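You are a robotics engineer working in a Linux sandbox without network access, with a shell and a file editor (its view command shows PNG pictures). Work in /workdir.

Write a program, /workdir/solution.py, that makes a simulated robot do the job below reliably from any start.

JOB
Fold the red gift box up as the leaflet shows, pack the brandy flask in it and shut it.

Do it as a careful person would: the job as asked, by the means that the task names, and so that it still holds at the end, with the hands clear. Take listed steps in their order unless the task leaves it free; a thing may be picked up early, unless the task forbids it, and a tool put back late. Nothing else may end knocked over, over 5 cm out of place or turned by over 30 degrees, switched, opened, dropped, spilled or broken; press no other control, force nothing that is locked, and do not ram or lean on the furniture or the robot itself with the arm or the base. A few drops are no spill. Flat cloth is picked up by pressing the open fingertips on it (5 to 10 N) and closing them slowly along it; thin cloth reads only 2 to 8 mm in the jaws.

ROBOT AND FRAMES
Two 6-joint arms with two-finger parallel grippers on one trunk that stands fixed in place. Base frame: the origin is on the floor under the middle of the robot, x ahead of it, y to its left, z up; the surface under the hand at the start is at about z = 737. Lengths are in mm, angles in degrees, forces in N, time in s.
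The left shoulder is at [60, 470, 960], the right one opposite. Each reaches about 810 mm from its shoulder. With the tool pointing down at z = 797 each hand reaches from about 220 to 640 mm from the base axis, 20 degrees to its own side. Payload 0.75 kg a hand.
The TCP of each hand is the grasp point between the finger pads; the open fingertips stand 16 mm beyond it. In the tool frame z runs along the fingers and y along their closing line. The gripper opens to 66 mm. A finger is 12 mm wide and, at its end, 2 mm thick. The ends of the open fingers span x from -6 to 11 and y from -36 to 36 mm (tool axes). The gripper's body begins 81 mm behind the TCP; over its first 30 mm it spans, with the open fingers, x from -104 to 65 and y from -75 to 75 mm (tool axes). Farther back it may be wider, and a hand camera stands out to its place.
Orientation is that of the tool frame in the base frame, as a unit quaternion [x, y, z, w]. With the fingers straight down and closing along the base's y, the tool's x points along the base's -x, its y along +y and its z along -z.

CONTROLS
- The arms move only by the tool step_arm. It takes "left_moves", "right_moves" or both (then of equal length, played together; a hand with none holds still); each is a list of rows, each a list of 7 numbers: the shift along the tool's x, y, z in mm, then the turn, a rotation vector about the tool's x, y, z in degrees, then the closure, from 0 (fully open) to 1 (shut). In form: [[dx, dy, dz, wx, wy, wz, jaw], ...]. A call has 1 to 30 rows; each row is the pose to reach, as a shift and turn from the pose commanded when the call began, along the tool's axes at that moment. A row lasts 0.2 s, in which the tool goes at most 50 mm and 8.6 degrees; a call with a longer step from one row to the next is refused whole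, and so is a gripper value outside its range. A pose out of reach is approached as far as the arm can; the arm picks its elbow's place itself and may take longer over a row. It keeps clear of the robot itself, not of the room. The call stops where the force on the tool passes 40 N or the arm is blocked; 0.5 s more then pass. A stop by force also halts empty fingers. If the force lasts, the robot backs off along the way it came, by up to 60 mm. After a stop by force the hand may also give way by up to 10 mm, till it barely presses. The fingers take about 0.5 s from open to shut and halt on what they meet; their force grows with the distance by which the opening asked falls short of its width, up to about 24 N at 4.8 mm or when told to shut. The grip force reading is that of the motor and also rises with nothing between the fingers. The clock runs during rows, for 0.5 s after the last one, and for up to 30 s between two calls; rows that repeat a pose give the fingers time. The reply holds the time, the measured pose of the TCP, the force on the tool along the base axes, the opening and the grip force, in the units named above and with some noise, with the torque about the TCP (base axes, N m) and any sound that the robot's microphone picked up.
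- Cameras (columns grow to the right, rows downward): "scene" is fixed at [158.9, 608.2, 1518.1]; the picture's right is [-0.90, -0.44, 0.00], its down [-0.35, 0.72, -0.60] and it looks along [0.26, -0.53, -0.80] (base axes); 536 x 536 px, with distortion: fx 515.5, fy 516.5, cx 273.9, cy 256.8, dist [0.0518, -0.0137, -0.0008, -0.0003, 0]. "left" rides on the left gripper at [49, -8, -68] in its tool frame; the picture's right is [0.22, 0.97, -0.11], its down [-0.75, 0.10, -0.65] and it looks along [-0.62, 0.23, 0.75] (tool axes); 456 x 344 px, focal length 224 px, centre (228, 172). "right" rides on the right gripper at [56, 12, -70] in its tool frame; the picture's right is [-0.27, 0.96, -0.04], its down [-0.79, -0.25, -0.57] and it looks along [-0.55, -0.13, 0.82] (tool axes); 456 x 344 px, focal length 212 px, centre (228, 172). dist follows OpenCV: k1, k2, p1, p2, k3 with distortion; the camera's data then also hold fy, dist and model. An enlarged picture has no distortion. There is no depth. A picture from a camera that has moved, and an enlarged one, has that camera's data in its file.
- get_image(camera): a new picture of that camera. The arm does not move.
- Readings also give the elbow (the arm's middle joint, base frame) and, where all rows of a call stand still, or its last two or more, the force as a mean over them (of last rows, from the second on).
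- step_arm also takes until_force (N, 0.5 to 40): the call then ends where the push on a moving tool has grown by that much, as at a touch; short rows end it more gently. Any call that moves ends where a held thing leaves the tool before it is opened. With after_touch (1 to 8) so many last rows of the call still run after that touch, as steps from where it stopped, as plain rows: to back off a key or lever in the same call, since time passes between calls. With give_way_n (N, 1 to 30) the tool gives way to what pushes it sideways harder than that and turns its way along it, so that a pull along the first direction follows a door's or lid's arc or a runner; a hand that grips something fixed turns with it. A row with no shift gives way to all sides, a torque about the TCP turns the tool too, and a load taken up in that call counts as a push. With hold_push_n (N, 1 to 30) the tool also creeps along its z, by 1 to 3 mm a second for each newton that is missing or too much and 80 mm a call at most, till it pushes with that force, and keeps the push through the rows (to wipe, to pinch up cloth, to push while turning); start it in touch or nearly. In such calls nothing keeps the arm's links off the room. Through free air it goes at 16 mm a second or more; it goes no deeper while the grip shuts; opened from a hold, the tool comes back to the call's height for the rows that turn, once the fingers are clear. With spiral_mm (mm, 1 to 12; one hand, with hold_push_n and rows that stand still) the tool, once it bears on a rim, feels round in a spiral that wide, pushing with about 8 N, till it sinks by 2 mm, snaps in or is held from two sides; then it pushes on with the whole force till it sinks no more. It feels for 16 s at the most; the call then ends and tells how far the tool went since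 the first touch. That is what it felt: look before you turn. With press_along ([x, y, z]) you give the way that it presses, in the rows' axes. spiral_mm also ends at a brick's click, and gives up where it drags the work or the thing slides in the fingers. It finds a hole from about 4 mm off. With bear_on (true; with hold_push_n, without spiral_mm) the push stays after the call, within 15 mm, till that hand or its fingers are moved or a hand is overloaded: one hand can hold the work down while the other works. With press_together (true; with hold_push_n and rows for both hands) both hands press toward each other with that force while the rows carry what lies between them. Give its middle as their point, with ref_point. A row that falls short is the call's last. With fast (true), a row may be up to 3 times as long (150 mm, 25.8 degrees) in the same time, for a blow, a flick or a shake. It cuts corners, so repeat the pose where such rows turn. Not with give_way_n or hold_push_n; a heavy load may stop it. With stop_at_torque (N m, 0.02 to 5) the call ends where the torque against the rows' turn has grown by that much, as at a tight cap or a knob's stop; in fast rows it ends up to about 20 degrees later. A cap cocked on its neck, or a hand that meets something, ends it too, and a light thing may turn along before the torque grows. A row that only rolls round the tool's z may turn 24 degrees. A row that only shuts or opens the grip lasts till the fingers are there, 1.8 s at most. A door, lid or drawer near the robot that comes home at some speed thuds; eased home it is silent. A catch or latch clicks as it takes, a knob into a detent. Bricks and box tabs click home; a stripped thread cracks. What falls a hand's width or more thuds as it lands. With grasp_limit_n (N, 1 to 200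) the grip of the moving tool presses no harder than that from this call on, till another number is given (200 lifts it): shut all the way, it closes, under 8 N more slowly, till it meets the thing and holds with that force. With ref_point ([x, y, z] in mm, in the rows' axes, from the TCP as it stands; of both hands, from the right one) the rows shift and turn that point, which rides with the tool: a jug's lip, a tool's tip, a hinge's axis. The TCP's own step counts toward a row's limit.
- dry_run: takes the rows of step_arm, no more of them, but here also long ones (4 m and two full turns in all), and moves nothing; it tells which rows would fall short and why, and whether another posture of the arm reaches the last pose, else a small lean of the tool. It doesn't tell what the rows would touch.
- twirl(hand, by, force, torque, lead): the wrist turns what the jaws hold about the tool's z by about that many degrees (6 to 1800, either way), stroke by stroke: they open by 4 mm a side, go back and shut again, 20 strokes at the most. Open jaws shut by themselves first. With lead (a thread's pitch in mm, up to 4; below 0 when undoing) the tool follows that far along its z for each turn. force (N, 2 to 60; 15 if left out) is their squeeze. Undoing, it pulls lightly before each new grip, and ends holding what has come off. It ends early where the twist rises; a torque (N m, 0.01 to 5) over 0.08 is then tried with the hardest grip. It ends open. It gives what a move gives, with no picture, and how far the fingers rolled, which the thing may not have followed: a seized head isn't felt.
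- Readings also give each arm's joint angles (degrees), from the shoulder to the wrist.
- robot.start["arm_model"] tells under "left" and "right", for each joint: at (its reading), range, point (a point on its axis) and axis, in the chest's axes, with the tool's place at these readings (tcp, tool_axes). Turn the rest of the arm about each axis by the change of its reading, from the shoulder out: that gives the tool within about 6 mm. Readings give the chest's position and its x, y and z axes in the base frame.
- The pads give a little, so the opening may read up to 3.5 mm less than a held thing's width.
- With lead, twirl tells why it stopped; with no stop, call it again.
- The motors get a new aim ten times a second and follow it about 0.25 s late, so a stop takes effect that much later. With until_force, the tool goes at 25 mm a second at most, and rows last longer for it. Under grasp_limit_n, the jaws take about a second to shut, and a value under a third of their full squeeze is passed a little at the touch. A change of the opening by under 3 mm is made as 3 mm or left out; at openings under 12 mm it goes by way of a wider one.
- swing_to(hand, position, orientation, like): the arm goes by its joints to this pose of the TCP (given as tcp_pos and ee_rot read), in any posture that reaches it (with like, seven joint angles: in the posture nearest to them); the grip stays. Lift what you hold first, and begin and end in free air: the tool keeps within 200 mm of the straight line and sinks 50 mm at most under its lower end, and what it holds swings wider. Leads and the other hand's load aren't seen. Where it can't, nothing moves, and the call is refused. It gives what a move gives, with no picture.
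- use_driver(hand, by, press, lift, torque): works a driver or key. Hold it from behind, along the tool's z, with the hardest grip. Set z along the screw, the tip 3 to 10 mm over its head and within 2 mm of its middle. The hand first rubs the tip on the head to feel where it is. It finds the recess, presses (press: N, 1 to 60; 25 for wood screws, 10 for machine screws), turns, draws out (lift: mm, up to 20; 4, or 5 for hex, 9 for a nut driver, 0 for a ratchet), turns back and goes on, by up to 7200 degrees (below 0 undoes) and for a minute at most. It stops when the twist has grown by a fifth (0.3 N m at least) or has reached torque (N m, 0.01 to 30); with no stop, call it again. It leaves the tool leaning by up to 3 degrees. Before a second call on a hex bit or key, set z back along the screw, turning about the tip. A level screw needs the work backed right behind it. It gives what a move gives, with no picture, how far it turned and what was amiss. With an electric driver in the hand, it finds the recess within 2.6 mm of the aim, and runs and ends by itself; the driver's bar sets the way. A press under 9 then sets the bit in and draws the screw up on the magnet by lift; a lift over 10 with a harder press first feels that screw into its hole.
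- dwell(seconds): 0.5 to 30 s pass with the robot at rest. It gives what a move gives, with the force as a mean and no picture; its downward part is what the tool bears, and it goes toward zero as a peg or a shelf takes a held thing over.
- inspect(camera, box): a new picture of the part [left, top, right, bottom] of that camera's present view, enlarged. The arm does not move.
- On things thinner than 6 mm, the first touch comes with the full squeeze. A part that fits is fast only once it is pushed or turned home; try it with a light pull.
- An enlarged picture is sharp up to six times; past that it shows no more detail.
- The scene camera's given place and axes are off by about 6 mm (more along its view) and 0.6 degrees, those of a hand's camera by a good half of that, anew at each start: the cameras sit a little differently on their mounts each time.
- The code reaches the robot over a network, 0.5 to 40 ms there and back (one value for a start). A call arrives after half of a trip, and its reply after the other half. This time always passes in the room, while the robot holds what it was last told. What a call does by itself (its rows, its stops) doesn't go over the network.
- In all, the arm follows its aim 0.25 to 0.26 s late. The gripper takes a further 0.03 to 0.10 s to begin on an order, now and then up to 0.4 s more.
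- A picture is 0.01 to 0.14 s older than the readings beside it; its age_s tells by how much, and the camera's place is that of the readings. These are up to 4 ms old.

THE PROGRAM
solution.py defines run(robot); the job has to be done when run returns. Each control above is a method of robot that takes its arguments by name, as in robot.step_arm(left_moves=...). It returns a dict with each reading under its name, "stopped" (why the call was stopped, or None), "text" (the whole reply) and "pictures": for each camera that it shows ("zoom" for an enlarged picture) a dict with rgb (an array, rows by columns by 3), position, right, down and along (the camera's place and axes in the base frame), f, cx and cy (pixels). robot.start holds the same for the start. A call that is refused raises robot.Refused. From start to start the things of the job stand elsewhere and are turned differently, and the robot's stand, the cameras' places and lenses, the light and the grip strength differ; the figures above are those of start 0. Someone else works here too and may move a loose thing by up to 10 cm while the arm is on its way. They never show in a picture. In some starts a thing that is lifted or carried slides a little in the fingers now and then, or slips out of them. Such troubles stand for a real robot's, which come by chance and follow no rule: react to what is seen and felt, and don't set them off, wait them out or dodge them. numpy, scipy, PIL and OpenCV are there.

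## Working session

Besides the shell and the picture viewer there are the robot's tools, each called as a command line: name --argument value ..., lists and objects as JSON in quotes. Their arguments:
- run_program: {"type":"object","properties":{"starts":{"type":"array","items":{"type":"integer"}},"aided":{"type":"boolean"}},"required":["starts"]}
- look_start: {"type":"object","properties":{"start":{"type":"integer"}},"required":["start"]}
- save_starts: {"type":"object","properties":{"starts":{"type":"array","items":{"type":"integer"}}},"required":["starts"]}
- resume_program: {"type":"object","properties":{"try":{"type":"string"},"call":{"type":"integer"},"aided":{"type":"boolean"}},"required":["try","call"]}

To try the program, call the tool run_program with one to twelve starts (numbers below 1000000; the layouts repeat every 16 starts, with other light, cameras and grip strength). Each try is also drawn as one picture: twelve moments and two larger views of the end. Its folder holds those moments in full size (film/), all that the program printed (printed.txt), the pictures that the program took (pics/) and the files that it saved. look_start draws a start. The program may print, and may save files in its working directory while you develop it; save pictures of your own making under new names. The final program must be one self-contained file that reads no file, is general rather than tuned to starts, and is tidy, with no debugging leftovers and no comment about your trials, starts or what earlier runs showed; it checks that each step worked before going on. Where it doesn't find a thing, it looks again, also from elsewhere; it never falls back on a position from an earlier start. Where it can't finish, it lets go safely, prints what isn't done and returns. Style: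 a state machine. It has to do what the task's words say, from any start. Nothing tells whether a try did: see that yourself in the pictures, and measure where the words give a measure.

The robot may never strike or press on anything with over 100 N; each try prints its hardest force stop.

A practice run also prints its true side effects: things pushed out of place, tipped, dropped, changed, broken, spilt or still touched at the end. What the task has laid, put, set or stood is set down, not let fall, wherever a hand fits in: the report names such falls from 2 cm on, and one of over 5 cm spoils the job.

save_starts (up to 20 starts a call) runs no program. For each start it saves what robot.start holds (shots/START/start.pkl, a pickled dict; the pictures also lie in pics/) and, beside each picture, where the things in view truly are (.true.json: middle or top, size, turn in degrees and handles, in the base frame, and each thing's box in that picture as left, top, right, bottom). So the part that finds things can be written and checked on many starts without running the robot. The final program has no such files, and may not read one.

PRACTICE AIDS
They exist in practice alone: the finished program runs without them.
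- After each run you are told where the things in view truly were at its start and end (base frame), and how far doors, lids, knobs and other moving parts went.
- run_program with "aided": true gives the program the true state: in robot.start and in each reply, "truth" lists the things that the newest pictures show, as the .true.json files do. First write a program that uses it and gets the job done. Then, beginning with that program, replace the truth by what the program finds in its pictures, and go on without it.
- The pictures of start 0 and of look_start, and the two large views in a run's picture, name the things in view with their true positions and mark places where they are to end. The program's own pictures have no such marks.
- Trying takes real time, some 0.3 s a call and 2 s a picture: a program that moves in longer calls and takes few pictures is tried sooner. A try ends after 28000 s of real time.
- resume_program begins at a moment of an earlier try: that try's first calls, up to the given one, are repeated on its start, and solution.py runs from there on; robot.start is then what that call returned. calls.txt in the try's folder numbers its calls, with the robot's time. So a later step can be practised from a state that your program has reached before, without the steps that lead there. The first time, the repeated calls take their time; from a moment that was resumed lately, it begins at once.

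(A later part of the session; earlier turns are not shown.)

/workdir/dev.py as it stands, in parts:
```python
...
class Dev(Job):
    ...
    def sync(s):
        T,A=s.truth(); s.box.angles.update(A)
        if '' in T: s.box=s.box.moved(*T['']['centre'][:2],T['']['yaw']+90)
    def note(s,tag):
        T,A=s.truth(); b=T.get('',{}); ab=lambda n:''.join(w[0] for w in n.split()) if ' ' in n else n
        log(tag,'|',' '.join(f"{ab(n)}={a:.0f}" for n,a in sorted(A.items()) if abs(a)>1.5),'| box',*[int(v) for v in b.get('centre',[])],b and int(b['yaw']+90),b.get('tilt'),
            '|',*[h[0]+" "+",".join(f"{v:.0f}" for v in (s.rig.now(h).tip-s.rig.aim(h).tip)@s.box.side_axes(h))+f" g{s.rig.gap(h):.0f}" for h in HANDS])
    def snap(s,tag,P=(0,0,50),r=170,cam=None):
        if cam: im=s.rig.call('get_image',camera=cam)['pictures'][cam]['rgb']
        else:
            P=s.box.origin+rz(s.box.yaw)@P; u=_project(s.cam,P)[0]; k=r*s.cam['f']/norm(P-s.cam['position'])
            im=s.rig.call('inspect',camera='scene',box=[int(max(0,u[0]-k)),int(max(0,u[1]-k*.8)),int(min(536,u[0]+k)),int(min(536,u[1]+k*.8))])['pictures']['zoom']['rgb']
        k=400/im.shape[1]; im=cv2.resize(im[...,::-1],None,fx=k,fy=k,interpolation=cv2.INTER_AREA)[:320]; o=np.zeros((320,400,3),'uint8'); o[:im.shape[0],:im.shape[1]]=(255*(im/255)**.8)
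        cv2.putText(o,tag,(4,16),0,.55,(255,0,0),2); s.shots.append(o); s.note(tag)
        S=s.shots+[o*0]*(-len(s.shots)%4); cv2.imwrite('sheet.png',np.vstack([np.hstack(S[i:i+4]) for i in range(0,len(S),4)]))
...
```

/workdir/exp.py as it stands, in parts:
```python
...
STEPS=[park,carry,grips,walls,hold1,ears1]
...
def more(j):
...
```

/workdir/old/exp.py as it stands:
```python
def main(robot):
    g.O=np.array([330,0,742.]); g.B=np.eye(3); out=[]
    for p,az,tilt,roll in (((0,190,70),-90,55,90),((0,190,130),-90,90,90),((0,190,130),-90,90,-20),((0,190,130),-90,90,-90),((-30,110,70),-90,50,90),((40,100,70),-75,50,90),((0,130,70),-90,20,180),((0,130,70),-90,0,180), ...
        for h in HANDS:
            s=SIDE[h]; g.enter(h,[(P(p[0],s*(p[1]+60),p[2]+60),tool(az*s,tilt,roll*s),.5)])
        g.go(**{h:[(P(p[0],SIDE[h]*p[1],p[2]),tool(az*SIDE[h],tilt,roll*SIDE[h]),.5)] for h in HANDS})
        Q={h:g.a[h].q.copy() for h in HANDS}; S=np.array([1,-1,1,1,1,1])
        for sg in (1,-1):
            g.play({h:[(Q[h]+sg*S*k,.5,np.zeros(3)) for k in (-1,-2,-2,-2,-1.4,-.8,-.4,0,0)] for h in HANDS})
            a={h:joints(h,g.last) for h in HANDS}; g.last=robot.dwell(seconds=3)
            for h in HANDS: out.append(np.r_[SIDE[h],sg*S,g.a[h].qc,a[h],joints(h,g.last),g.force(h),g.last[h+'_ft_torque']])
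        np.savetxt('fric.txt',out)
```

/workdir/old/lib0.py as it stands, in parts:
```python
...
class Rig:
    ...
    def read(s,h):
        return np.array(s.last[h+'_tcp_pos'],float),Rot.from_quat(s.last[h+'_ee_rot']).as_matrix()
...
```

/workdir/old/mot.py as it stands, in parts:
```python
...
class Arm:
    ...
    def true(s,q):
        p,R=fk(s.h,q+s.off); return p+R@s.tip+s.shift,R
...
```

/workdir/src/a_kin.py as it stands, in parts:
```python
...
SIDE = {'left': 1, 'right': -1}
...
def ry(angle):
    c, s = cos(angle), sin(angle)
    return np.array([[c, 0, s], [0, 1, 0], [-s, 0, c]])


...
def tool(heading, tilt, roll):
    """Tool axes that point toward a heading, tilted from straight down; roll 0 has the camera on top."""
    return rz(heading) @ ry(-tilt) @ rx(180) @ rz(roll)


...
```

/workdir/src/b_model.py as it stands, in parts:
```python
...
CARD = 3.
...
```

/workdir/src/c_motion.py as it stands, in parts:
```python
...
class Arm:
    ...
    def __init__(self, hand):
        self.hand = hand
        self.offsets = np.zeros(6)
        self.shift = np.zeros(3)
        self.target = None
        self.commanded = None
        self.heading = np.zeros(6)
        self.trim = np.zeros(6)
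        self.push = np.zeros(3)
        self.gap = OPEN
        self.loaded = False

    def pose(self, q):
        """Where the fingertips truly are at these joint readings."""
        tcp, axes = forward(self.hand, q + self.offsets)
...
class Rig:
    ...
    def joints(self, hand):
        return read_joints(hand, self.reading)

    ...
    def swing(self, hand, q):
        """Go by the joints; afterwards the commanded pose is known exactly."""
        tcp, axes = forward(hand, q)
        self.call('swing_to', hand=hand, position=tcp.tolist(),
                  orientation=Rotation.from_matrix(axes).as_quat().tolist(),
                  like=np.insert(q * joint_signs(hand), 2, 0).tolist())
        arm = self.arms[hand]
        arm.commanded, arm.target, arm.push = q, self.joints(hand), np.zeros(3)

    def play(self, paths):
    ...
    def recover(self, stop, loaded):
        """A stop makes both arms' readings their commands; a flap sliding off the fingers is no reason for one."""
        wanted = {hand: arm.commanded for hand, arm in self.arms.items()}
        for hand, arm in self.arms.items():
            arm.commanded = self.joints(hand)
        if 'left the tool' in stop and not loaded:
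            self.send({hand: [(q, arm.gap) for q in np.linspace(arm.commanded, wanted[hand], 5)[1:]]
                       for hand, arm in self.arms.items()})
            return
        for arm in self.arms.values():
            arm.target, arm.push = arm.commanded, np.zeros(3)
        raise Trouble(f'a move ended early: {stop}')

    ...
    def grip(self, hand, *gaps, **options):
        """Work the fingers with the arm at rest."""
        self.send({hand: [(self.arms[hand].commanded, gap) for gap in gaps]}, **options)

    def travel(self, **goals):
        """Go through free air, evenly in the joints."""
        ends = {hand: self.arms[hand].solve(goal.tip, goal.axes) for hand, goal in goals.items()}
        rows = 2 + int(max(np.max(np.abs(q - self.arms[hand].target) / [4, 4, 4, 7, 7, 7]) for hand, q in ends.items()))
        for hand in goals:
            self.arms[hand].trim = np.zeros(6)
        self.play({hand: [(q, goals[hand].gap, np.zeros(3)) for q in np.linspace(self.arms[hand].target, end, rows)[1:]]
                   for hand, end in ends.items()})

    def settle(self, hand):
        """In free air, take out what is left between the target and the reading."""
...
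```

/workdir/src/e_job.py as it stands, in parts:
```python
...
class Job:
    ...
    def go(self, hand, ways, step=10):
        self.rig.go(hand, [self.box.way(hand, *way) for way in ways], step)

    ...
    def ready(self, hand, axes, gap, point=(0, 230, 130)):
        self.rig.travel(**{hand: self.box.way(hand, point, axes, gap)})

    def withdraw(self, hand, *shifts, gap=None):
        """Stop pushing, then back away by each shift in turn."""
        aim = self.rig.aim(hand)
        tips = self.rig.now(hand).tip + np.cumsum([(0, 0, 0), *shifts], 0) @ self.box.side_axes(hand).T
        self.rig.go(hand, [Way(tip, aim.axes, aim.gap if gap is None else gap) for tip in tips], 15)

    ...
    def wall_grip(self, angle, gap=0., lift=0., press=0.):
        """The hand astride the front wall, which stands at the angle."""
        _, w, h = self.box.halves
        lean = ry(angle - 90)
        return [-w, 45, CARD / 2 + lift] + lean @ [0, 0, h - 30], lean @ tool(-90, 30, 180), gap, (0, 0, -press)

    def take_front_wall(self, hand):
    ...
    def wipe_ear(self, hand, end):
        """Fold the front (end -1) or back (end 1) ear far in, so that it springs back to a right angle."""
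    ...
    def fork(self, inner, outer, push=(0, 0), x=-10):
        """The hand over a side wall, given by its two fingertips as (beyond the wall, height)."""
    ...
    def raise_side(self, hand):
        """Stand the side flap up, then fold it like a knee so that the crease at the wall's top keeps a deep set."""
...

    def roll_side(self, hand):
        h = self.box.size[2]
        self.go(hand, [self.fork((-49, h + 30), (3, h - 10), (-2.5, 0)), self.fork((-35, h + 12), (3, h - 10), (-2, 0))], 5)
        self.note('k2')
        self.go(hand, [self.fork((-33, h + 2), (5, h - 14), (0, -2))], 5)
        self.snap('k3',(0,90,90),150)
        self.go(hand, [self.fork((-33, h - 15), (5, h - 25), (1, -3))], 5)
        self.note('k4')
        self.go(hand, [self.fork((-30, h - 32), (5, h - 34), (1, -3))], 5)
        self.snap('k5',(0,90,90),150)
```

```bash
cd /workdir && cat dev.py exp.py mk.py fake.py show.sh
```

```text
# ---- development hooks
import pickle, base64, traceback
np.set_printoptions(precision=1,suppress=True,linewidth=200)
LOG=open('log.txt','w')
def log(*a): print(*a,file=LOG,flush=True)
TRUTH={'front wall':'front','back wall':'back','lid':'lid','tuck flap':'tuck'}
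for _h in HANDS: TRUTH.update({f'{_h} {a}':f'{_h} {b}' for a,b in (('front ear','front ear'),('back ear','back ear'),('lid wing','wing'),('outer wall','outer'),('wall top','top'),('inner wall','inner'))})
def _project(c,P):
    d=np.atleast_2d(P)-c['position']; z=d@c['along']
    return np.column_stack([c['cx']+c['f']*(d@c['right'])/z,c['cy']+c['f']*(d@c['down'])/z])
class Counting:
    def __init__(s,r,n=0): s.r=r; s.n=n; s.start=r.start; s.Refused=r.Refused
    def __getattr__(s,k):
        def f(**a):
            s.n+=1; rep=getattr(s.r,k)(**a)
            ex=[l[:170] for l in rep['text'].split('\n') if l and not l.startswith(('left_','right_','chest','time','left joints','right joints'))]
            if ex and k not in('get_image','inspect'): log('  TEXT',s.n,ex)
            return rep
        return f
class Dev(Job):
    shots=[]
    def truth(s):
        T={t['name'].replace('red gift box','').strip():t for t in s.rig.reading.get('truth',[])}
        return T,{TRUTH[n]:t['now'] for n,t in T.items() if n in TRUTH}
    def sync(s):
        T,A=s.truth(); s.box.angles.update(A)
        if '' in T: s.box=s.box.moved(*T['']['centre'][:2],T['']['yaw']+90)
    def note(s,tag):
        T,A=s.truth(); b=T.get('',{}); ab=lambda n:''.join(w[0] for w in n.split()) if ' ' in n else n
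        log(tag,'|',' '.join(f"{ab(n)}={a:.0f}" for n,a in sorted(A.items()) if abs(a)>1.5),'| box',*[int(v) for v in b.get('centre',[])],b and int(b['yaw']+90),b.get('tilt'),
            '|',*[h[0]+" "+",".join(f"{v:.0f}" for v in (s.rig.now(h).tip-s.rig.aim(h).tip)@s.box.side_axes(h))+f" g{s.rig.gap(h):.0f}" for h in HANDS])
    def snap(s,tag,P=(0,0,50),r=170,cam=None):
        if cam: im=s.rig.call('get_image',camera=cam)['pictures'][cam]['rgb']
        else:
            P=s.box.origin+rz(s.box.yaw)@P; u=_project(s.cam,P)[0]; k=r*s.cam['f']/norm(P-s.cam['position'])
            im=s.rig.call('inspect',camera='scene',box=[int(max(0,u[0]-k)),int(max(0,u[1]-k*.8)),int(min(536,u[0]+k)),int(min(536,u[1]+k*.8))])['pictures']['zoom']['rgb']
        k=400/im.shape[1]; im=cv2.resize(im[...,::-1],None,fx=k,fy=k,interpolation=cv2.INTER_AREA)[:320]; o=np.zeros((320,400,3),'uint8'); o[:im.shape[0],:im.shape[1]]=(255*(im/255)**.8)
        cv2.putText(o,tag,(4,16),0,.55,(255,0,0),2); s.shots.append(o); s.note(tag)
        S=s.shots+[o*0]*(-len(s.shots)%4); cv2.imwrite('sheet.png',np.vstack([np.hstack(S[i:i+4]) for i in range(0,len(S),4)]))
    def mark(s,name):
        d={k:v for k,v in s.__dict__.items() if k not in('rig','box')}
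        pickle.dump((s.rig.robot.n,d,s.box.__dict__,{h:a.__dict__ for h,a in s.rig.arms.items()}),open(f'mark_{name}.pkl','wb')); log('MARK',name,s.rig.robot.n)
    def begin(s):
        s.cam={k:v for k,v in s.rig.robot.start['pictures']['scene'].items() if k!='rgb'}; a=s.rig.arms
        a['left'].offsets[:]=[1.05,-.37,.15,-2.95,1.16,-3.55]; a['left'].shift[:]=[3.5,1,-1.9]
        a['right'].offsets[:]=[-2.22,-.08,-.05,6.37,.85,-4.6]; a['right'].shift[:]=[.7,-4.5,.4]
        s.box=Box([386,-28,742],-14.1,(188,98,45.2))
        for h in HANDS: s.rig.swing(h,np.array([-SIDE[h]*15,-15,105,0,90,0.]))
def run(robot):
    j=Dev(Counting(robot)); steps=STEPS
    if RESUME:
        j.rig.robot.n,d,b,arms=pickle.loads(base64.b64decode(RESUME[1])); j.__dict__.update(d); j.box=Box(**b)
        for h in HANDS: j.rig.arms[h].__dict__.update(arms[h])
        steps=steps[[f.__name__ for f in steps].index(RESUME[0])+1:]
    else: j.begin()
    try:
        for f in steps: f(j); j.mark(f.__name__)
    except Exception: log(traceback.format_exc()[-500:])
def flask(j,p,yaw,q,yaw2):
    h='right'; T=lambda p,y,dz,g:Way(np.array(p)+UP*dz,tool(wrap(y,180),0,180),g)
    j.rig.travel(right=T(p,yaw,80,66)); j.rig.go(h,[T(p,yaw,25,66)]); j.rig.settle(h); j.rig.go(h,[T(p,yaw,-8,66)]+[T(p,yaw,-8,0)]*5+[T(p,yaw,40,0),T(q,yaw2,40,0),T(q,yaw2,-7,0)]+[T(q,yaw2,-7,66)]*4+[T(q,yaw2,100,66)],15)
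def park(j): flask(j,[417,-240,755],-163,[500,-330,755],17)
def carry(j):
    j.press_down('right',GRIP_X,0); j.scoop('left'); j.pinch_flap('left'); j.note('pinch'); j.withdraw('right',(0,80,100)); j.slide_blank('left',335,0,0); j.sync(); j.note('carried')
def grips(j):
    j.ready('right',from_side(55),OPEN)
    j.press_down('left',GRIP_X,0); j.scoop('right'); j.pinch_flap('right'); j.withdraw('left',(0,80,100)); j.sync()
    H=j.box.size[2]; j.ready('left',from_side(55),OPEN); j.go('left',[j.spatula(H+15,40),j.spatula(H+10,4)]); j.pinch_flap('left'); j.note('both')
def walls(j):
    R=lambda *a:j.go_both([j.rolled_grip(*x) for x in a],12)
    j.go_both([j.flap_grip(42*(1-t),lift=100*t) for t in np.linspace(.1,1,10)],12); j.note('up')
    R((0,100),(-20,100),(-45,100),(-60,88),(-70,82),(-80,76)); j.rig.wait(5); j.note('front')
    R((-75,110),(-45,110),(0,100),(30,118),(60,118),(90,118),(120,118),(150,100),(176,92)); j.note('176'); R((186,92)); j.note('186'); R((197,92)); j.note('197'); j.rig.wait(8); j.snap('back')
    R((176,92),(150,100),(120,118),(60,118),(0,100))
    j.go_both([j.flap_grip(42*(1-t),lift=100*t) for t in np.linspace(1,0,11)],12); j.go_both(j.flap_release()); j.snap('down'); j.box.angles['front']=46; j.sync()
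def hold1(j):
    h='right'; j.take_front_wall(h); j.note('taken')
    j.go(h,[j.wall_grip(a,press=3) for a in (80,90,100,108)]); j.rig.wait(4); j.note('108'); j.go(h,[j.wall_grip(94,press=3),j.wall_grip(94,press=10)]); j.snap('hold'); j.sync()
def ears1(j):
    j.wipe_ear('left',-1); j.note('fe'); j.sync(); j.wipe_ear('left',1); j.snap('ears'); j.sync()
STEPS=[park,carry,grips,walls,hold1,ears1]
def raise1(j): j.raise_side('left'); j.sync()
def roll1(j): j.roll_side('left')
def knead(j): pass
def more(j):
    l,w,h=j.box.halves
    j.rig.grip('left',22,16,16); j.note('16')
    for i in range(3): j.rig.wait(6); j.note('6s')
    for i in range(3):
        j.rig.grip('left',0,0,0,0); j.note('shut'); j.rig.grip('left',12,12,16,16,20,20,24,24); j.note('24')
    j.rig.grip('left',0,0,0,0)
    for i in range(2): j.go('left',[j.fork((-3.01+d,h-35),(-3+d,h-35),(0,-20)) for d in (8,-8,8,-8,0)],5); j.note('rock')
    j.go('left',[j.fork((-3.01,h-33),(-3,h-33),(0,0))])
    j.rig.grip('left',12,12,16,16,20,20,30,30); j.note('30')
STEPS+=[raise1,roll1,knead,more]
"""python mk.py            -> final build
python mk.py dev [RUNDIR mark] -> with dev.py + exp.py, optionally resuming after a mark"""
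import sys,glob,base64,pickle
s=''.join(open(f).read() for f in sorted(glob.glob('src/*.py')))
if len(sys.argv)>1:
    r=None
    if len(sys.argv)>2:
        d=glob.glob(f'runs/{sys.argv[2]}*')[0]; b=open(f'{d}/mark_{sys.argv[3]}.pkl','rb').read(); r=(sys.argv[3],base64.b64encode(b).decode()); print('resume',d,'call',pickle.loads(b)[0])
    s+=open('dev.py').read()+open('exp.py').read()+f'RESUME={r!r}\n'
open('solution.py','w').write(s.rstrip()+'\n')
"""offline dry run of a dev solution.py: checks reach, beam, table and hand-hand clearance"""
import runpy,pickle,os
G=runpy.run_path('solution.py',run_name='x')['run'].__globals__; globals().update({k:v for k,v in G.items() if k[:2]!='__'})
class Fake:
    class Refused(Exception): pass
    def __init__(s): s.start=pickle.load(open('/workdir/shots/1/start.pkl','rb'))
    def any(s,**k): return {'text':'time','stopped':None,'truth':[],'pictures':{**s.start['pictures'],'zoom':s.start['pictures']['scene']}}
    inspect=dwell=get_image=step_arm=swing_to=any
Rig.joints=lambda g,h:g.arms[h].target if g.arms[h].target is not None else np.array([-SIDE[h]*15,-15,105,0,90,0.])
Rig.gap=lambda g,h:max(2,g.arms[h].gap)
Job.lower_tip=lambda j,h:np.zeros(3)
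play=Rig.play
def checked(g,paths):
    worst={}; up=lambda k,v:worst.__setitem__(k,min(worst.get(k,1e9),v))
    for i in range(max(map(len,paths.values()))):
        A={}
        for h in HANDS:
            q,gap=paths[h][i][:2] if h in paths else (g.arms[h].target,g.arms[h].gap); A[h]=(*g.arms[h].pose(q),gap); P=hand_points(*A[h])
            up(h[0]+'table',P[:225,2].min()-742); up(h[0]+'beam',beam_distance(P)); up(h[0]+'q4',q[4]-4); up(h[0]+'reach',515-norm(chain(h,q)[2][3]-shoulder(h)))
        up('hands',min(hand_distance(*A[a],hand_points(*A[b])) for a,b in (HANDS,HANDS[::-1])))
    bad={k:round(v) for k,v in worst.items() if v<8}
    if bad: log('!!',bad)
    play(g,paths)
Rig.play=checked; Dev.note=lambda j,t:log(t); Dev.mark=lambda j,t:log('#'+t)
os.chdir('/tmp'); run(Fake()); print(' ; '.join(open('/workdir/log.txt').read().split('\n')))
rm -f dbg/sheet.png; d=$(ls -d runs/* | tail -1); echo $d; cat $d/log.txt | tail -${1:-60}; cp $d/sheet.png dbg/sheet.png 2>/dev/null
```

```bash
cd /workdir && sh show.sh 40 && cat runs/042_start1/log.txt | tail -40 && cat design.py && cat runs/044_start1/printed.txt | tail -30
```

```text
runs/044_start1
16 | back=81 front=86 lbe=89 lfe=89 li=103 lo=89 lt=72 | box 345 -10 744 0 0 | l -3,-2,-1 g16 r 4,-3,11 g3
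6s | back=81 front=86 lbe=89 lfe=89 li=103 lo=89 lt=72 | box 345 -10 744 0 0 | l -3,-2,-1 g16 r 4,-3,11 g3
6s | back=81 front=87 lbe=89 lfe=89 li=103 lo=89 lt=72 | box 345 -10 744 0 0 | l -3,-2,-1 g16 r 4,-3,11 g3
6s | back=81 front=87 lbe=89 lfe=89 li=103 lo=89 lt=72 | box 345 -10 744 0 0 | l -3,-2,-1 g16 r 4,-3,11 g3
shut | back=82 front=87 lbe=90 lfe=90 li=111 lo=90 lt=69 | box 345 -11 744 0 0 | l -3,-1,-1 g8 r 4,-3,11 g3
24 | back=82 front=87 lbe=89 lfe=89 li=101 lo=89 lt=72 | box 345 -11 744 0 0 | l -2,-2,-1 g25 r 4,-3,11 g3
shut | back=82 front=87 lbe=90 lfe=90 li=111 lo=90 lt=69 | box 345 -11 744 0 0 | l -2,-1,-1 g8 r 3,-3,11 g3
24 | back=82 front=87 lbe=89 lfe=89 li=105 lo=89 lt=71 | box 345 -11 744 0 0 | l -3,0,-2 g24 r 3,-3,10 g2
shut | back=82 front=87 lbe=90 lfe=90 li=110 lo=90 lt=70 | box 344 -11 744 0 0 | l -3,-1,-2 g8 r 3,-3,10 g2
24 | back=82 front=87 lbe=89 lfe=89 li=104 lo=89 lt=71 | box 344 -10 744 1 0 | l -3,-2,-1 g24 r 3,-3,10 g2
rock | back=82 front=87 lbe=90 lfe=90 li=107 lo=90 lt=73 | box 342 -9 744 1 0 | l -5,0,-2 g8 r 2,-3,10 g2
rock | back=82 front=87 lbe=90 lfe=90 li=104 lo=90 lt=76 | box 342 -9 744 1 0 | l -5,0,-3 g8 r 2,-3,10 g2
30 | back=82 front=87 lbe=89 lfe=89 li=99 lo=89 lt=80 | box 342 -9 744 1 0 | l 2,-0,2 g30 r 1,-4,10 g2
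MARK more 118
```

```bash
cd /workdir && ls runs/044_start1 runs/044_start1/film && cat runs/044_start1/calls.txt | tail -20
```

```text
runs/044_start1:
calls.txt
film
film.png
log.txt
mark_more.pkl
pics
printed.txt
solution.py

runs/044_start1/film:
00_234s.png
01_248s.png
02_248s.png
03_265s.png
04_265s.png
05_280s.png
06_280s.png
07_299s.png
08_299s.png
09_316s.png
10_316s.png
11_331s.png
99 280.2 s dwell
100 281.5 s step_arm
101 282.3 s step_arm
102 284.2 s step_arm
103 284.2 s get_image
104 285.5 s step_arm
105 292.0 s dwell
106 298.5 s dwell
107 305.0 s dwell
108 306.6 s step_arm
109 308.7 s step_arm
110 310.2 s step_arm
111 312.5 s step_arm
112 314.0 s step_arm
113 316.1 s step_arm
114 317.7 s step_arm
115 322.8 s step_arm
116 326.5 s step_arm
117 329.0 s step_arm
118 331.2 s step_arm
```

```bash
cd /workdir && cat runs/042_start1/log.txt | tail -40; cat design.py
```

```text
knee | back=74 front=87 lbe=89 lfe=101 li=21 lt=123 | box 345 -9 744 1 0 | l -1,0,-1 g39 r 4,-4,11 g3
raised | back=74 front=87 lbe=97 lfe=101 li=10 lo=89 lt=67 | box 345 -9 744 1 0 | l -3,1,-1 g66 r 4,-3,11 g3
back off | back=74 front=87 lbe=97 lfe=101 li=10 lo=89 lt=67 | box 345 -9 744 1 0 | l -3,1,-1 g66 r 4,-3,11 g3
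MARK raise1 91
k2 | back=74 front=87 lbe=100 lfe=101 li=10 lo=90 lt=68 | box 346 -11 744 0 0 | l -3,-3,1 g44 r 4,-3,11 g3
k3 | back=74 front=86 lbe=98 lfe=101 li=23 lo=88 lt=72 | box 346 -11 744 0 0 | l -2,-2,3 g42 r 4,-3,11 g3
k4 | back=75 front=86 lbe=94 lfe=101 li=74 lo=89 lt=59 | box 346 -11 744 0 0 | l -1,1,0 g39 r 4,-3,11 g3
k5 | back=75 front=86 lbe=89 lfe=94 li=89 lo=88 lt=57 | box 346 -11 744 0 0 | l -2,-1,1 g37 r 4,-3,11 g3
rolled | back=75 front=86 lbe=89 lfe=94 li=89 lo=88 lt=57 | box 346 -11 744 0 0 | l -2,-1,1 g37 r 4,-3,11 g3
MARK roll1 97
12 | back=76 front=86 lbe=89 lfe=90 li=115 lo=90 lt=54 | box 346 -11 744 0 0 | l -0,5,-1 g15 r 4,-3,11 g3
2s | back=78 front=86 lbe=90 lfe=89 li=115 lo=90 lt=56 | box 346 -11 744 -1 0 | l 0,5,-1 g14 r 4,-3,11 g3
shut | back=79 front=86 lbe=90 lfe=90 li=121 lo=90 lt=58 | box 346 -11 744 -1 0 | l 1,8,-2 g8 r 5,-3,11 g3
centred | back=80 front=86 lbe=90 lfe=90 li=120 lo=90 lt=59 | box 346 -11 744 0 0 | l -1,-1,1 g8 r 4,-3,11 g3
open | back=81 front=86 lbe=89 lfe=90 li=98 lo=89 lt=67 | box 346 -11 744 0 0 | l -1,-1,-1 g31 r 4,-3,11 g3
MARK knead 103
"""offline helper: clearance of hands against the box and each other. path(l,w,h) yields ({hand:(point,axes,gap)},angles,touch)"""
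import itertools
for f in ('a_kin','b_model','c_motion'): exec(open(f'src/{f}.py').read())
np.set_printoptions(precision=0,suppress=True,linewidth=200)
def cloud(dims):
    N=cut_net(*dims); C={}
    for n,pn in N.items():
        p=np.array(pn.outline,'float32'); lo,hi=p.min(0),p.max(0)
        G=[(x,y) for x in np.arange(lo[0],hi[0],12) for y in np.arange(lo[1],hi[1],12) if cv2.pointPolygonTest(p,(float(x),float(y)),False)>0]
        G+=[a+(b-a)*t for a,b in zip(p,np.roll(p,-1,0)) for t in np.arange(0,1,6/max(6,np.linalg.norm(b-a)))]
        C[n]=np.c_[np.array(G),np.zeros(len(G))]
    return N,C
DIMS=[(176,111,54),(194,93,45)]; CL={d:cloud(d) for d in DIMS}
def check(path,O=(345,0,742),dims=DIMS):
    out={}
    def up(k,v): out[k]=min(out.get(k,99),v)
    for d in dims:
        N,C=CL[d]; B=Box(O,0,d)
        for hands,ang,touch in path(*B.halves):
            T=fold_net(N,ang); W={h:B.way(h,*w[:3])[:3] for h,w in hands.items()}
            for h,(p,R,gap) in W.items():
                m,r=hand_blocks(gap)
                for n in C:
                    if n=='base': continue
                    P=C[n]@T[n][0].T+T[n][1]+O; D=np.abs(((P-p)@R)[:,None]-m)-r
                    D=(np.linalg.norm(np.maximum(D,0),axis=2)+np.minimum(D.max(2),0)).min(0)
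                    if any(t in n for t in touch): D=np.r_[D[:5],D[11:]+8]
                    up(h[0]+':'+n,D.min())
                Hp=hand_points(p,R,gap); up(h[0]+':table',Hp[:225,2].min()-O[2]-3); up('beam',beam_distance(Hp))
                up(h[0]+':reach',(515-np.linalg.norm(p-R[:,2]*216-shoulder(h)))/2); q=inverse(h,p-R[:,2]*16,R)
                up(h[0]+':q',-99 if q is None else min(q[4]-6,(q-JOINT_MIN).min(),(JOINT_MAX-q).min()-4))
            if len(W)>1: up('hands',min(hand_distance(*W[a],hand_points(*W[b])) for a,b in (HANDS,HANDS[::-1])))
    return out
def best(make,*grids,n=6):
    res=[]
    for a in itertools.product(*grids):
        o=check(make(*a)); k=sorted(o,key=o.get)[:3]; res.append((-o[k[0]],a,[(x,round(o[x])) for x in k]))
    for r in sorted(res)[:n]: print(r[1:])
def side(h,o=90,t=90,i=90): return {h+' outer':o,h+' top':t,h+' inner':i,h+' front ear':90,h+' back ear':90}
```

View /workdir/runs/044_start1/film.png

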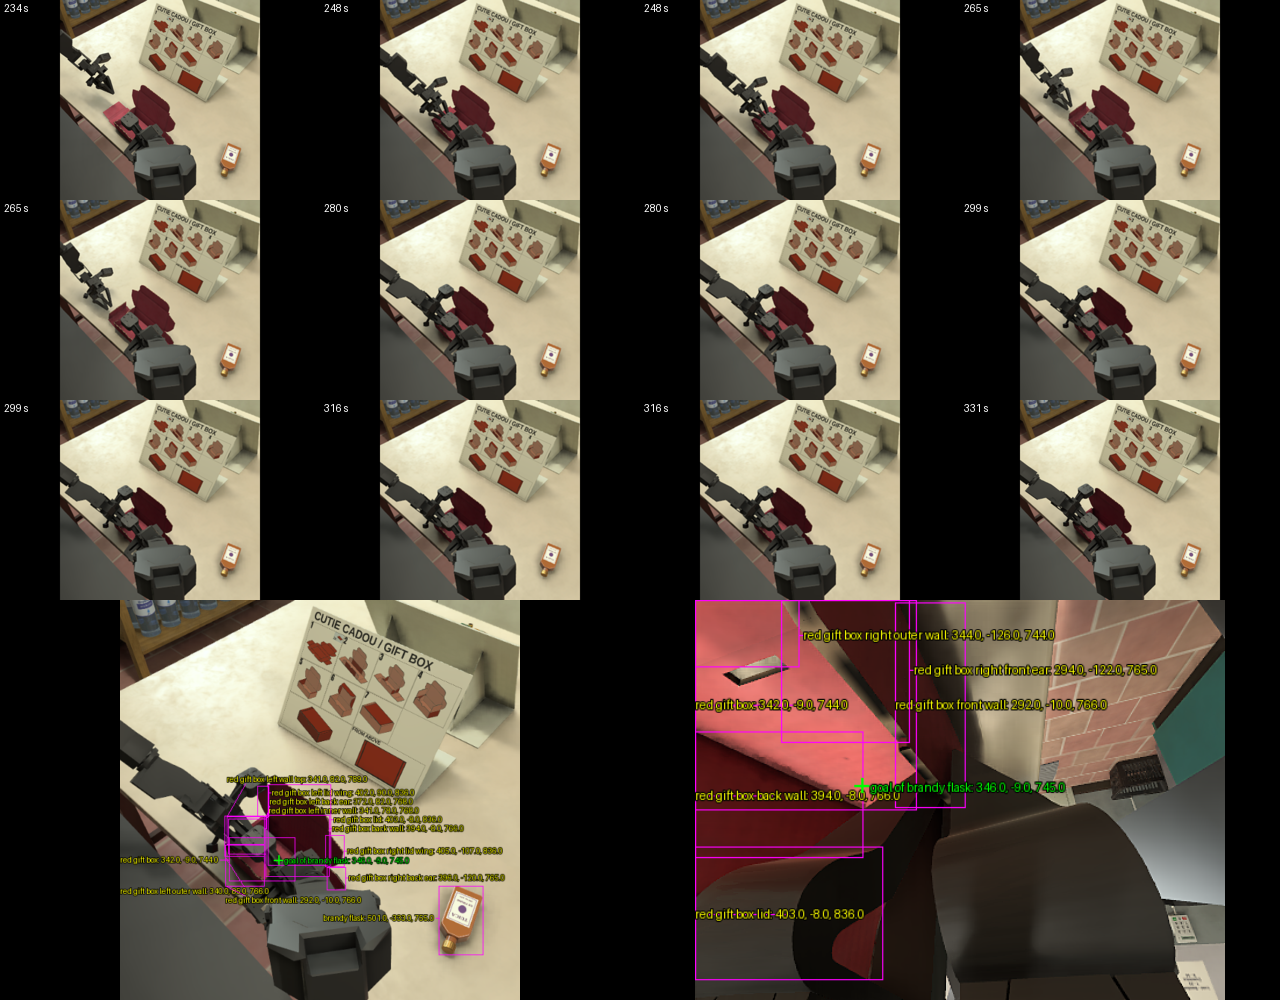

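```bash
cd /workdir && python -c "
import json,glob
f=sorted(glob.glob('shots/1/pics/*scene*.true.json'))[0]
d=json.load(open(f))
for t in (d if isinstance(d,list) else d.get('things',d)): print(json.dumps(t)[:330])
"
```

```text
{"name": "red gift box", "centre": [386.0, -28.0, 744.0], "size": [188.0, 98.0, 3.0], "yaw": -104.0, "tilt": 0, "foot_top_z": [742.0, 745.0], "box": [184, 295, 302, 414]}
{"name": "brandy flask", "centre": [417.0, -240.0, 755.0], "size": [127.0, 54.0, 25.0], "yaw": -163.0, "tilt": 0, "foot_top_z": [742.0, 767.0], "box": [334, 378, 396, 468]}
{"name": "red gift box inside", "top": [390.0, -29.0, 745.0], "size": [144.0, 71.0], "yaw": -104.0}
{"name": "red gift box left front ear", "centre": [345.0, 97.0, 744.0], "handles": [[352.0, 113.0, 744.0]], "moves": "turns", "axis": [0.97, -0.24, 0.0], "pivot": [338.0, 77.0, 744.0], "now": -0.0, "shut_open": [90.0, 0.0], "box": [156, 304, 184, 333]}
{"name": "red gift box left outer wall", "centre": [414.0, 85.0, 744.0], "moves": "turns", "axis": [0.97, -0.24, 0.0], "pivot": [409.0, 63.0, 744.0], "now": -0.0, "shut_open": [90.0, 0.0], "box": [171, 277, 239, 320]}
{"name": "red gift box left wall top", "centre": [420.0, 110.0, 744.0], "moves": "turns", "axis": [0.97, -0.24, 0.0], "pivot": [420.0, 107.0, 744.0], "now": 0.0, "shut_open": [90.0, 0.0], "box": [173, 275, 225, 300]}
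{"name": "red gift box left inner wall", "centre": [426.0, 134.0, 744.0], "handles": [[430.0, 148.0, 744.0]], "moves": "turns", "axis": [0.97, -0.24, 0.0], "pivot": [421.0, 113.0, 744.0], "now": 0.0, "shut_open": [90.0, 0.0], "box": [163, 259, 222, 298]}
{"name": "red gift box front wall", "centre": [317.0, -11.0, 744.0], "moves": "turns", "axis": [0.24, 0.97, 0.0], "pivot": [338.0, -16.0, 744.0], "now": 0.0, "shut_open": [90.0, 0.0], "box": [160, 322, 241, 428]}
{"name": "red gift box left back ear", "centre": [481.0, 63.0, 744.0], "handles": [[482.0, 80.0, 744.0]], "moves": "turns", "axis": [0.97, -0.24, 0.0], "pivot": [478.0, 42.0, 744.0], "now": 0.0, "shut_open": [90.0, 0.0], "box": [230, 272, 263, 296]}
{"name": "red gift box back wall", "centre": [456.0, -46.0, 744.0], "moves": "turns", "axis": [-0.24, -0.97, 0.0], "pivot": [434.0, -40.0, 744.0], "now": -0.0, "shut_open": [90.0, 0.0], "box": [240, 285, 325, 381]}
{"name": "red gift box left lid wing", "centre": [548.0, 33.0, 744.0], "handles": [[561.0, 43.0, 744.0]], "moves": "turns", "axis": [0.97, -0.24, 0.0], "pivot": [542.0, 18.0, 744.0], "now": 0.0, "shut_open": [90.0, 0.0], "box": [266, 257, 311, 288]}
{"name": "red gift box right inner wall", "centre": [346.0, -191.0, 744.0], "handles": [[342.0, -205.0, 744.0]], "moves": "turns", "axis": [-0.97, 0.24, 0.0], "pivot": [351.0, -170.0, 744.0], "now": 0.0, "shut_open": [90.0, 0.0], "box": [262, 410, 334, 467]}
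{"name": "red gift box right front ear", "centre": [291.0, -120.0, 744.0], "handles": [[290.0, -137.0, 744.0]], "moves": "turns", "axis": [-0.97, 0.24, 0.0], "pivot": [294.0, -99.0, 744.0], "now": -0.0, "shut_open": [90.0, 0.0], "box": [215, 412, 254, 447]}
{"name": "red gift box right back ear", "centre": [427.0, -154.0, 744.0], "handles": [[420.0, -169.0, 744.0]], "moves": "turns", "axis": [-0.97, 0.24, 0.0], "pivot": [434.0, -134.0, 744.0], "now": 0.0, "shut_open": [90.0, 0.0], "box": [302, 368, 332, 403]}
{"name": "red gift box right wall top", "centre": [352.0, -167.0, 744.0], "moves": "turns", "axis": [-0.97, 0.24, 0.0], "pivot": [352.0, -163.0, 744.0], "now": 0.0, "shut_open": [90.0, 0.0], "box": [260, 407, 318, 442]}
{"name": "red gift box right outer wall", "centre": [358.0, -142.0, 744.0], "moves": "turns", "axis": [-0.97, 0.24, 0.0], "pivot": [363.0, -120.0, 744.0], "now": -0.0, "shut_open": [90.0, 0.0], "box": [242, 382, 319, 440]}
```

```bash
cd /workdir && python - <<'E'
import re
s=open('src/c_motion.py').read()
s=s.replace("""        self.loaded = False

    def pose""","""        self.loaded = False
        self.adrift = False

    def pose""")
s=s.replace("""arm.commanded, arm.target, arm.push = q, self.joints(hand), np.zeros(3)
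""","""arm.commanded, arm.target, arm.push, arm.adrift = q, self.joints(hand), np.zeros(3), False
""")
s=s.replace("""            arm.commanded = self.joints(hand)
""","""            arm.commanded, arm.adrift = self.joints(hand), True
""")
s=s.replace('''evenly in the joints."""
''','''evenly in the joints."""
        for hand in goals:
            if self.arms[hand].adrift:
                self.swing(hand, self.arms[hand].commanded)
''')
open('src/c_motion.py','w').write(s)
s=open('src/e_job.py').read()
s=s[:s.index("    def roll_side")]+'''    def roll_side(self, hand):
        """Roll the inner wall over the ears, the outer finger keeping the outer wall upright."""
        h = self.box.size[2]
        self.go(hand, [self.fork((-49, h + 30), (3, h - 10), (-2.5, 0)), self.fork((-35, h + 12), (3, h - 10), (-2, 0))], 5)
        self.go(hand, [self.fork((-33, h + 2), (5, h - 14), (0, -2)), self.fork((-33, h - 15), (5, h - 25), (1, -3)),
                       self.fork((-30, h - 32), (5, h - 34), (1, -3))], 5)
        self.snap('k5',(0,90*SIDE[hand],90),150)

    def latch_side(self, hand):
        """Knead the double wall until its tab drops into the slot."""
        h = self.box.size[2]

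        def clamp(sway=0., press=0.):
            return self.fork((sway - 3.01, h - 34), (sway - 3, h - 34), (0, -press))

        self.rig.grip(hand, 30, 24, 18, *[12] * 10, 0, 0, 0)
        self.go(hand, [clamp(0, 3)], 3)
        for _ in range(2):
            self.note('shut')
            self.rig.grip(hand, 12, 12, 16, 16, 20, 20, 26, 26, 0, 0, 0, 0)
            self.go(hand, [clamp(sway, 20) for sway in (8, -8, 8, -8, 0)] + [clamp()], 5)
        self.note('rocked')
        self.rig.grip(hand, 12, 12, 16, 16, 20, 20, 30, 30)
        self.note('open')
        self.withdraw(hand, (-15, 0, 50), (-10, 30, 30))

    def press_home(self, hand):
        l, _, h = self.box.halves
        axes = ry(-8) @ tool(-90, 3, 0)
        self.ready(hand, axes, 40, (-20, l + 70, h + 90))
        self.go(hand, [((-8, l - 6, h + 15), axes, 40)], 15)
        self.rig.settle(hand)
        self.go(hand, [((-8, l - 6, h + 5), axes, 40), ((-8, l - 6, h + 5), axes, 40, (0, 0, -24))], 4)
        self.snap('home',(0,90*SIDE[hand],90),150)
        self.withdraw(hand, (0, 0, 25), (-10, 70, 60))
'''
open('src/e_job.py','w').write(s)
s=open('exp.py').read()
s=s[:s.index("def more")]+'''def more(j): pass
def home1(j):
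    j.withdraw('left',(-15,0,50),(-10,30,30)); j.press_home('left'); j.note('pressed'); j.sync()
def swap(j):
    j.go('right',[j.wall_grip(90)]); j.rig.grip('right',12,20,30,40); j.withdraw('right',(0,25,50),(-10,100,70)); j.snap('free'); j.sync()
    h='left'; j.take_front_wall(h); j.go(h,[j.wall_grip(92,press=3),j.wall_grip(92,press=10)]); j.snap('hold'); j.sync()
def ears2(j):
    j.wipe_ear('right',-1); j.note('fe'); j.sync(); j.wipe_ear('right',1); j.snap('ears'); j.sync()
def side2(j):
    j.raise_side('right'); j.sync(); j.roll_side('right'); j.latch_side('right'); j.sync(); j.press_home('right'); j.note('pressed')
def free(j):
    j.go('left',[j.wall_grip(90)]); j.rig.grip('left',12,20,30,40); j.withdraw('left',(0,25,50),(-10,100,70)); j.snap('free'); j.sync()
STEPS+=[raise1,roll1,knead,more,home1,swap,ears2,side2,free]
'''
open('exp.py','w').write(s)
s=open('src/e_job.py').read()
s=s.replace("""        _, w, h = self.box.halves
        lean = ry(angle - 90)
        return [-w, 45, CARD""","""        l, w, h = self.box.halves
        lean = ry(angle - 90)
        return [-w, l - 54, CARD""")
open('src/e_job.py','w').write(s)
E
python mk.py dev 044 more && python fake.py
```

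```text
resume runs/044_start1 call 118
home ; pressed ; #home1 ; free ; hold ; #swap ; held ; fe ; held ; ears ; #ears2 ; knee ; raised ; k5 ; shut ; shut ; rocked ; open ; home ; pressed ; #side2 ; free ; #free ; 
```

resume_program --try "044_start1" --call 118 --aided true

```text
start 1: the program ran to its end; ended at 515 s after 67 calls; force stops 0; side effects: none; picture: runs/045_start1/film.png
truly, at the start (base frame, mm): red gift box middle [386.0, -28.0, 744.0], turned -104.0 degrees; brandy flask middle [417.0, -240.0, 755.0], turned -163.0 degrees; red gift box inside top [390.0, -29.0, 745.0], turned -104.0 degrees; red gift box left front ear middle [345.0, 97.0, 744.0], turned to -0.0 degrees (shut 90.0, open 0.0); red gift box left outer wall middle [414.0, 85.0, 744.0], turned to -0.0 degrees (shut 90.0, open 0.0); red gift box left wall top middle [420.0, 110.0, 744.0], turned to 0.0 degrees (shut 90.0, open 0.0); red gift box left inner wall middle [426.0, 134.0, 744.0], turned to 0.0 degrees (shut 90.0, open 0.0); red gift box front wall middle [317.0, -11.0, 744.0], turned to 0.0 degrees (shut 90.0, open 0.0); red gift box left back ear middle [481.0, 63.0, 744.0], turned to 0.0 degrees (shut 90.0, open 0.0); red gift box back wall middle [456.0, -46.0, 744.0], turned to -0.0 degrees (shut 90.0, open 0.0); red gift box left lid wing middle [548.0, 33.0, 744.0], turned to 0.0 degrees (shut 90.0, open 0.0); red gift box right inner wall middle [346.0, -191.0, 744.0], turned to 0.0 degrees (shut 90.0, open 0.0); red gift box right front ear middle [291.0, -120.0, 744.0], turned to -0.0 degrees (shut 90.0, open 0.0); red gift box right back ear middle [427.0, -154.0, 744.0], turned to 0.0 degrees (shut 90.0, open 0.0); red gift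 box right wall top middle [352.0, -167.0, 744.0], turned to 0.0 degrees (shut 90.0, open 0.0); red gift box right outer wall middle [358.0, -142.0, 744.0], turned to -0.0 degrees (shut 90.0, open 0.0)
truly, at the end (base frame, mm): red gift box middle [353.0, -5.0, 744.0], turned -90.0 degrees; brandy flask middle [501.0, -333.0, 755.0], turned -162.0 degrees; red gift box inside top [356.0, -5.0, 745.0], turned -90.0 degrees; red gift box right lid wing middle [403.0, -103.0, 837.0], turned to -1.3 degrees (shut 90.0, open 0.0); red gift box right wall top middle [353.0, -96.0, 788.0], turned to 95.1 degrees (shut 90.0, open 0.0); red gift box right outer wall middle [353.0, -99.0, 766.0], turned to 89.4 degrees (shut 90.0, open 0.0); red gift box left lid wing middle [403.0, 94.0, 837.0], turned to 0.0 degrees (shut 90.0, open 0.0); red gift box left wall top middle [352.0, 87.0, 788.0], turned to 93.4 degrees (shut 90.0, open 0.0); red gift box left front ear middle [325.0, 86.0, 765.0], turned to 89.4 degrees (shut 90.0, open 0.0); red gift box left outer wall middle [352.0, 90.0, 766.0], turned to 89.4 degrees (shut 90.0, open 0.0); red gift box tuck flap middle [404.0, -5.0, 903.0], turned to 0.5 degrees (shut 90.0, open 0.0); red gift box left inner wall middle [352.0, 83.0, 767.0], turned to 85.7 degrees (shut 90.0, open 0.0); red gift box lid middle [403.0, -4.0, 836.0], turned to -0.7 degrees (shut 90.0, open 0.0); red gift box left back ear middle [381.0, 86.0, 765.0], turned to 89.4 degrees (shut 90.0, open 0.0); red gift box front wall middle [304.0, -5.0, 766.0], turned to 90.6 degrees (shut 90.0, open 0.0); red gift box back wall middle [402.0, -4.0, 766.0], turned to 89.6 degrees (shut 90.0, open 0.0)
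truly, parts that move: red gift box left front ear turns from 90 (shut) to 0 (open) degrees: -0 at the start, -0 to 89.7 on the way, 89.4 at the end; red gift box left outer wall turns from 90 (shut) to 0 (open) degrees: -0 at the start, -0 to 90.1 on the way, 89.4 at the end; red gift box left wall top turns from 90 (shut) to 0 (open) degrees: 0 at the start, 0 to 93.4 on the way, 93.4 at the end; red gift box left inner wall turns from 90 (shut) to 0 (open) degrees: 0 at the start, 0 to 110.8 on the way, 85.7 at the end; red gift box front wall turns from 90 (shut) to 0 (open) degrees: 0 at the start, 0 to 91.5 on the way, 90.6 at the end; red gift box left back ear turns from 90 (shut) to 0 (open) degrees: 0 at the start, 0 to 89.6 on the way, 89.4 at the end; red gift box back wall turns from 90 (shut) to 0 (open) degrees: -0 at the start, -0 to 89.6 on the way, 89.6 at the end; red gift box left lid wing turns from 90 (shut) to 0 (open) degrees: 0 at the start, 0 to 0 on the way, 0 at the end
```

```bash
cd /workdir && sh show.sh 40
```

```text
runs/045_start1
  TEXT 120 ['heard: click']
home | back=88 front=88 lbe=89 lfe=89 li=86 lo=89 lt=93 | box 342 -9 744 1 0 | l -0,-0,0 g39 r 2,-4,10 g2
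pressed | back=88 front=88 lbe=89 lfe=89 li=86 lo=89 lt=93 | box 342 -9 744 1 0 | l 0,-1,-0 g40 r 2,-4,10 g2
MARK home1 127
free | lbe=89 lfe=89 li=86 lo=89 lt=93 ri=10 | box 347 -1 744 1 0 | l -1,0,-1 g40 r 0,-1,1 g40
hold | back=88 front=91 lbe=89 lfe=89 li=86 lo=89 lt=93 ri=10 | box 346 -2 744 0 0 | l -1,-1,1 g2 r -0,-0,1 g40
MARK swap 138
held | back=88 front=91 lbe=89 lfe=89 li=86 lo=89 lt=93 rfe=157 ri=10 | box 347 -2 744 1 0 | l -1,-1,1 g2 r -4,-2,1 g0
fe | back=88 front=91 lbe=89 lfe=89 li=86 lo=89 lt=93 rfe=93 ri=10 | box 347 -2 744 1 0 | l -1,-1,1 g2 r -0,-0,-0 g0
held | back=89 front=91 lbe=89 lfe=89 li=86 lo=89 lt=93 rbe=160 rfe=93 ri=10 rw=-2 | box 347 -2 744 1 0 | l -1,-1,1 g2 r 0,1,1 g0
ears | back=89 front=91 lbe=89 lfe=89 li=86 lo=89 lt=93 rbe=95 ri=10 | box 347 -2 744 1 0 | l -1,-1,1 g2 r -0,-0,-0 g0
MARK ears2 149
knee | back=89 front=91 lbe=89 lfe=89 li=86 lo=89 lt=93 rbe=95 rfe=93 ri=22 rt=130 | box 347 -2 744 0 0 | l -1,-1,1 g2 r -1,2,-5 g40
raised | back=89 front=91 lbe=89 lfe=89 li=86 lo=89 lt=93 rbe=95 rfe=93 ri=10 ro=90 rt=76 | box 347 -2 744 0 0 | l -1,-1,1 g2 r -4,-1,0 g66
k5 | back=89 front=91 lbe=89 lfe=89 li=86 lo=89 lt=93 rbe=89 rfe=89 ri=58 ro=89 rt=99 | box 349 0 744 2 0 | l 1,0,1 g2 r 2,6,-1 g37
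  TEXT 162 ['heard: click', 'stopped in row 8 (right hand): the held thing left the tool; the commanded pose is now the measured one']
shut | back=89 front=92 lbe=89 lfe=89 li=86 lo=89 lt=93 lid=-2 rbe=89 rfe=89 ri=96 ro=90 rt=85 | box 350 -1 746 1 1 | l 3,1,1 g2 r 1,-2,2 g8
shut | back=90 front=91 lbe=89 lfe=89 li=86 lo=89 lt=93 rbe=89 rfe=89 ri=92 ro=90 rt=89 | box 349 -1 744 0 0 | l 1,1,1 g2 r 0,-1,2 g8
rocked | back=90 front=91 lbe=89 lfe=89 li=86 lo=89 lt=93 rbe=89 rfe=89 ri=87 ro=90 rt=94 | box 348 -1 744 0 0 | l 2,1,1 g2 r 3,-2,7 g8
open | back=90 front=91 lbe=89 lfe=89 li=86 lo=89 lt=93 rbe=89 rfe=89 ri=85 ro=89 rt=94 | box 348 -1 744 0 0 | l 2,1,1 g2 r 4,-4,9 g30
home | back=90 front=91 lbe=89 lfe=89 li=86 lo=89 lt=93 rbe=89 rfe=89 ro=89 | box 349 0 744 1 0 | l 2,1,1 g2 r 0,-1,2 g39
pressed | back=90 front=91 lbe=89 lfe=89 li=86 lo=89 lt=93 rbe=89 rfe=89 ro=89 | box 349 0 744 1 0 | l 2,1,1 g2 r 1,-0,-2 g40
MARK side2 181
free | front=91 lbe=89 lfe=89 li=86 lo=89 lt=93 rbe=89 rfe=89 ro=89 | box 353 -5 744 0 0 | l 3,-2,8 g40 r 1,0,-2 g40
MARK free 185
```

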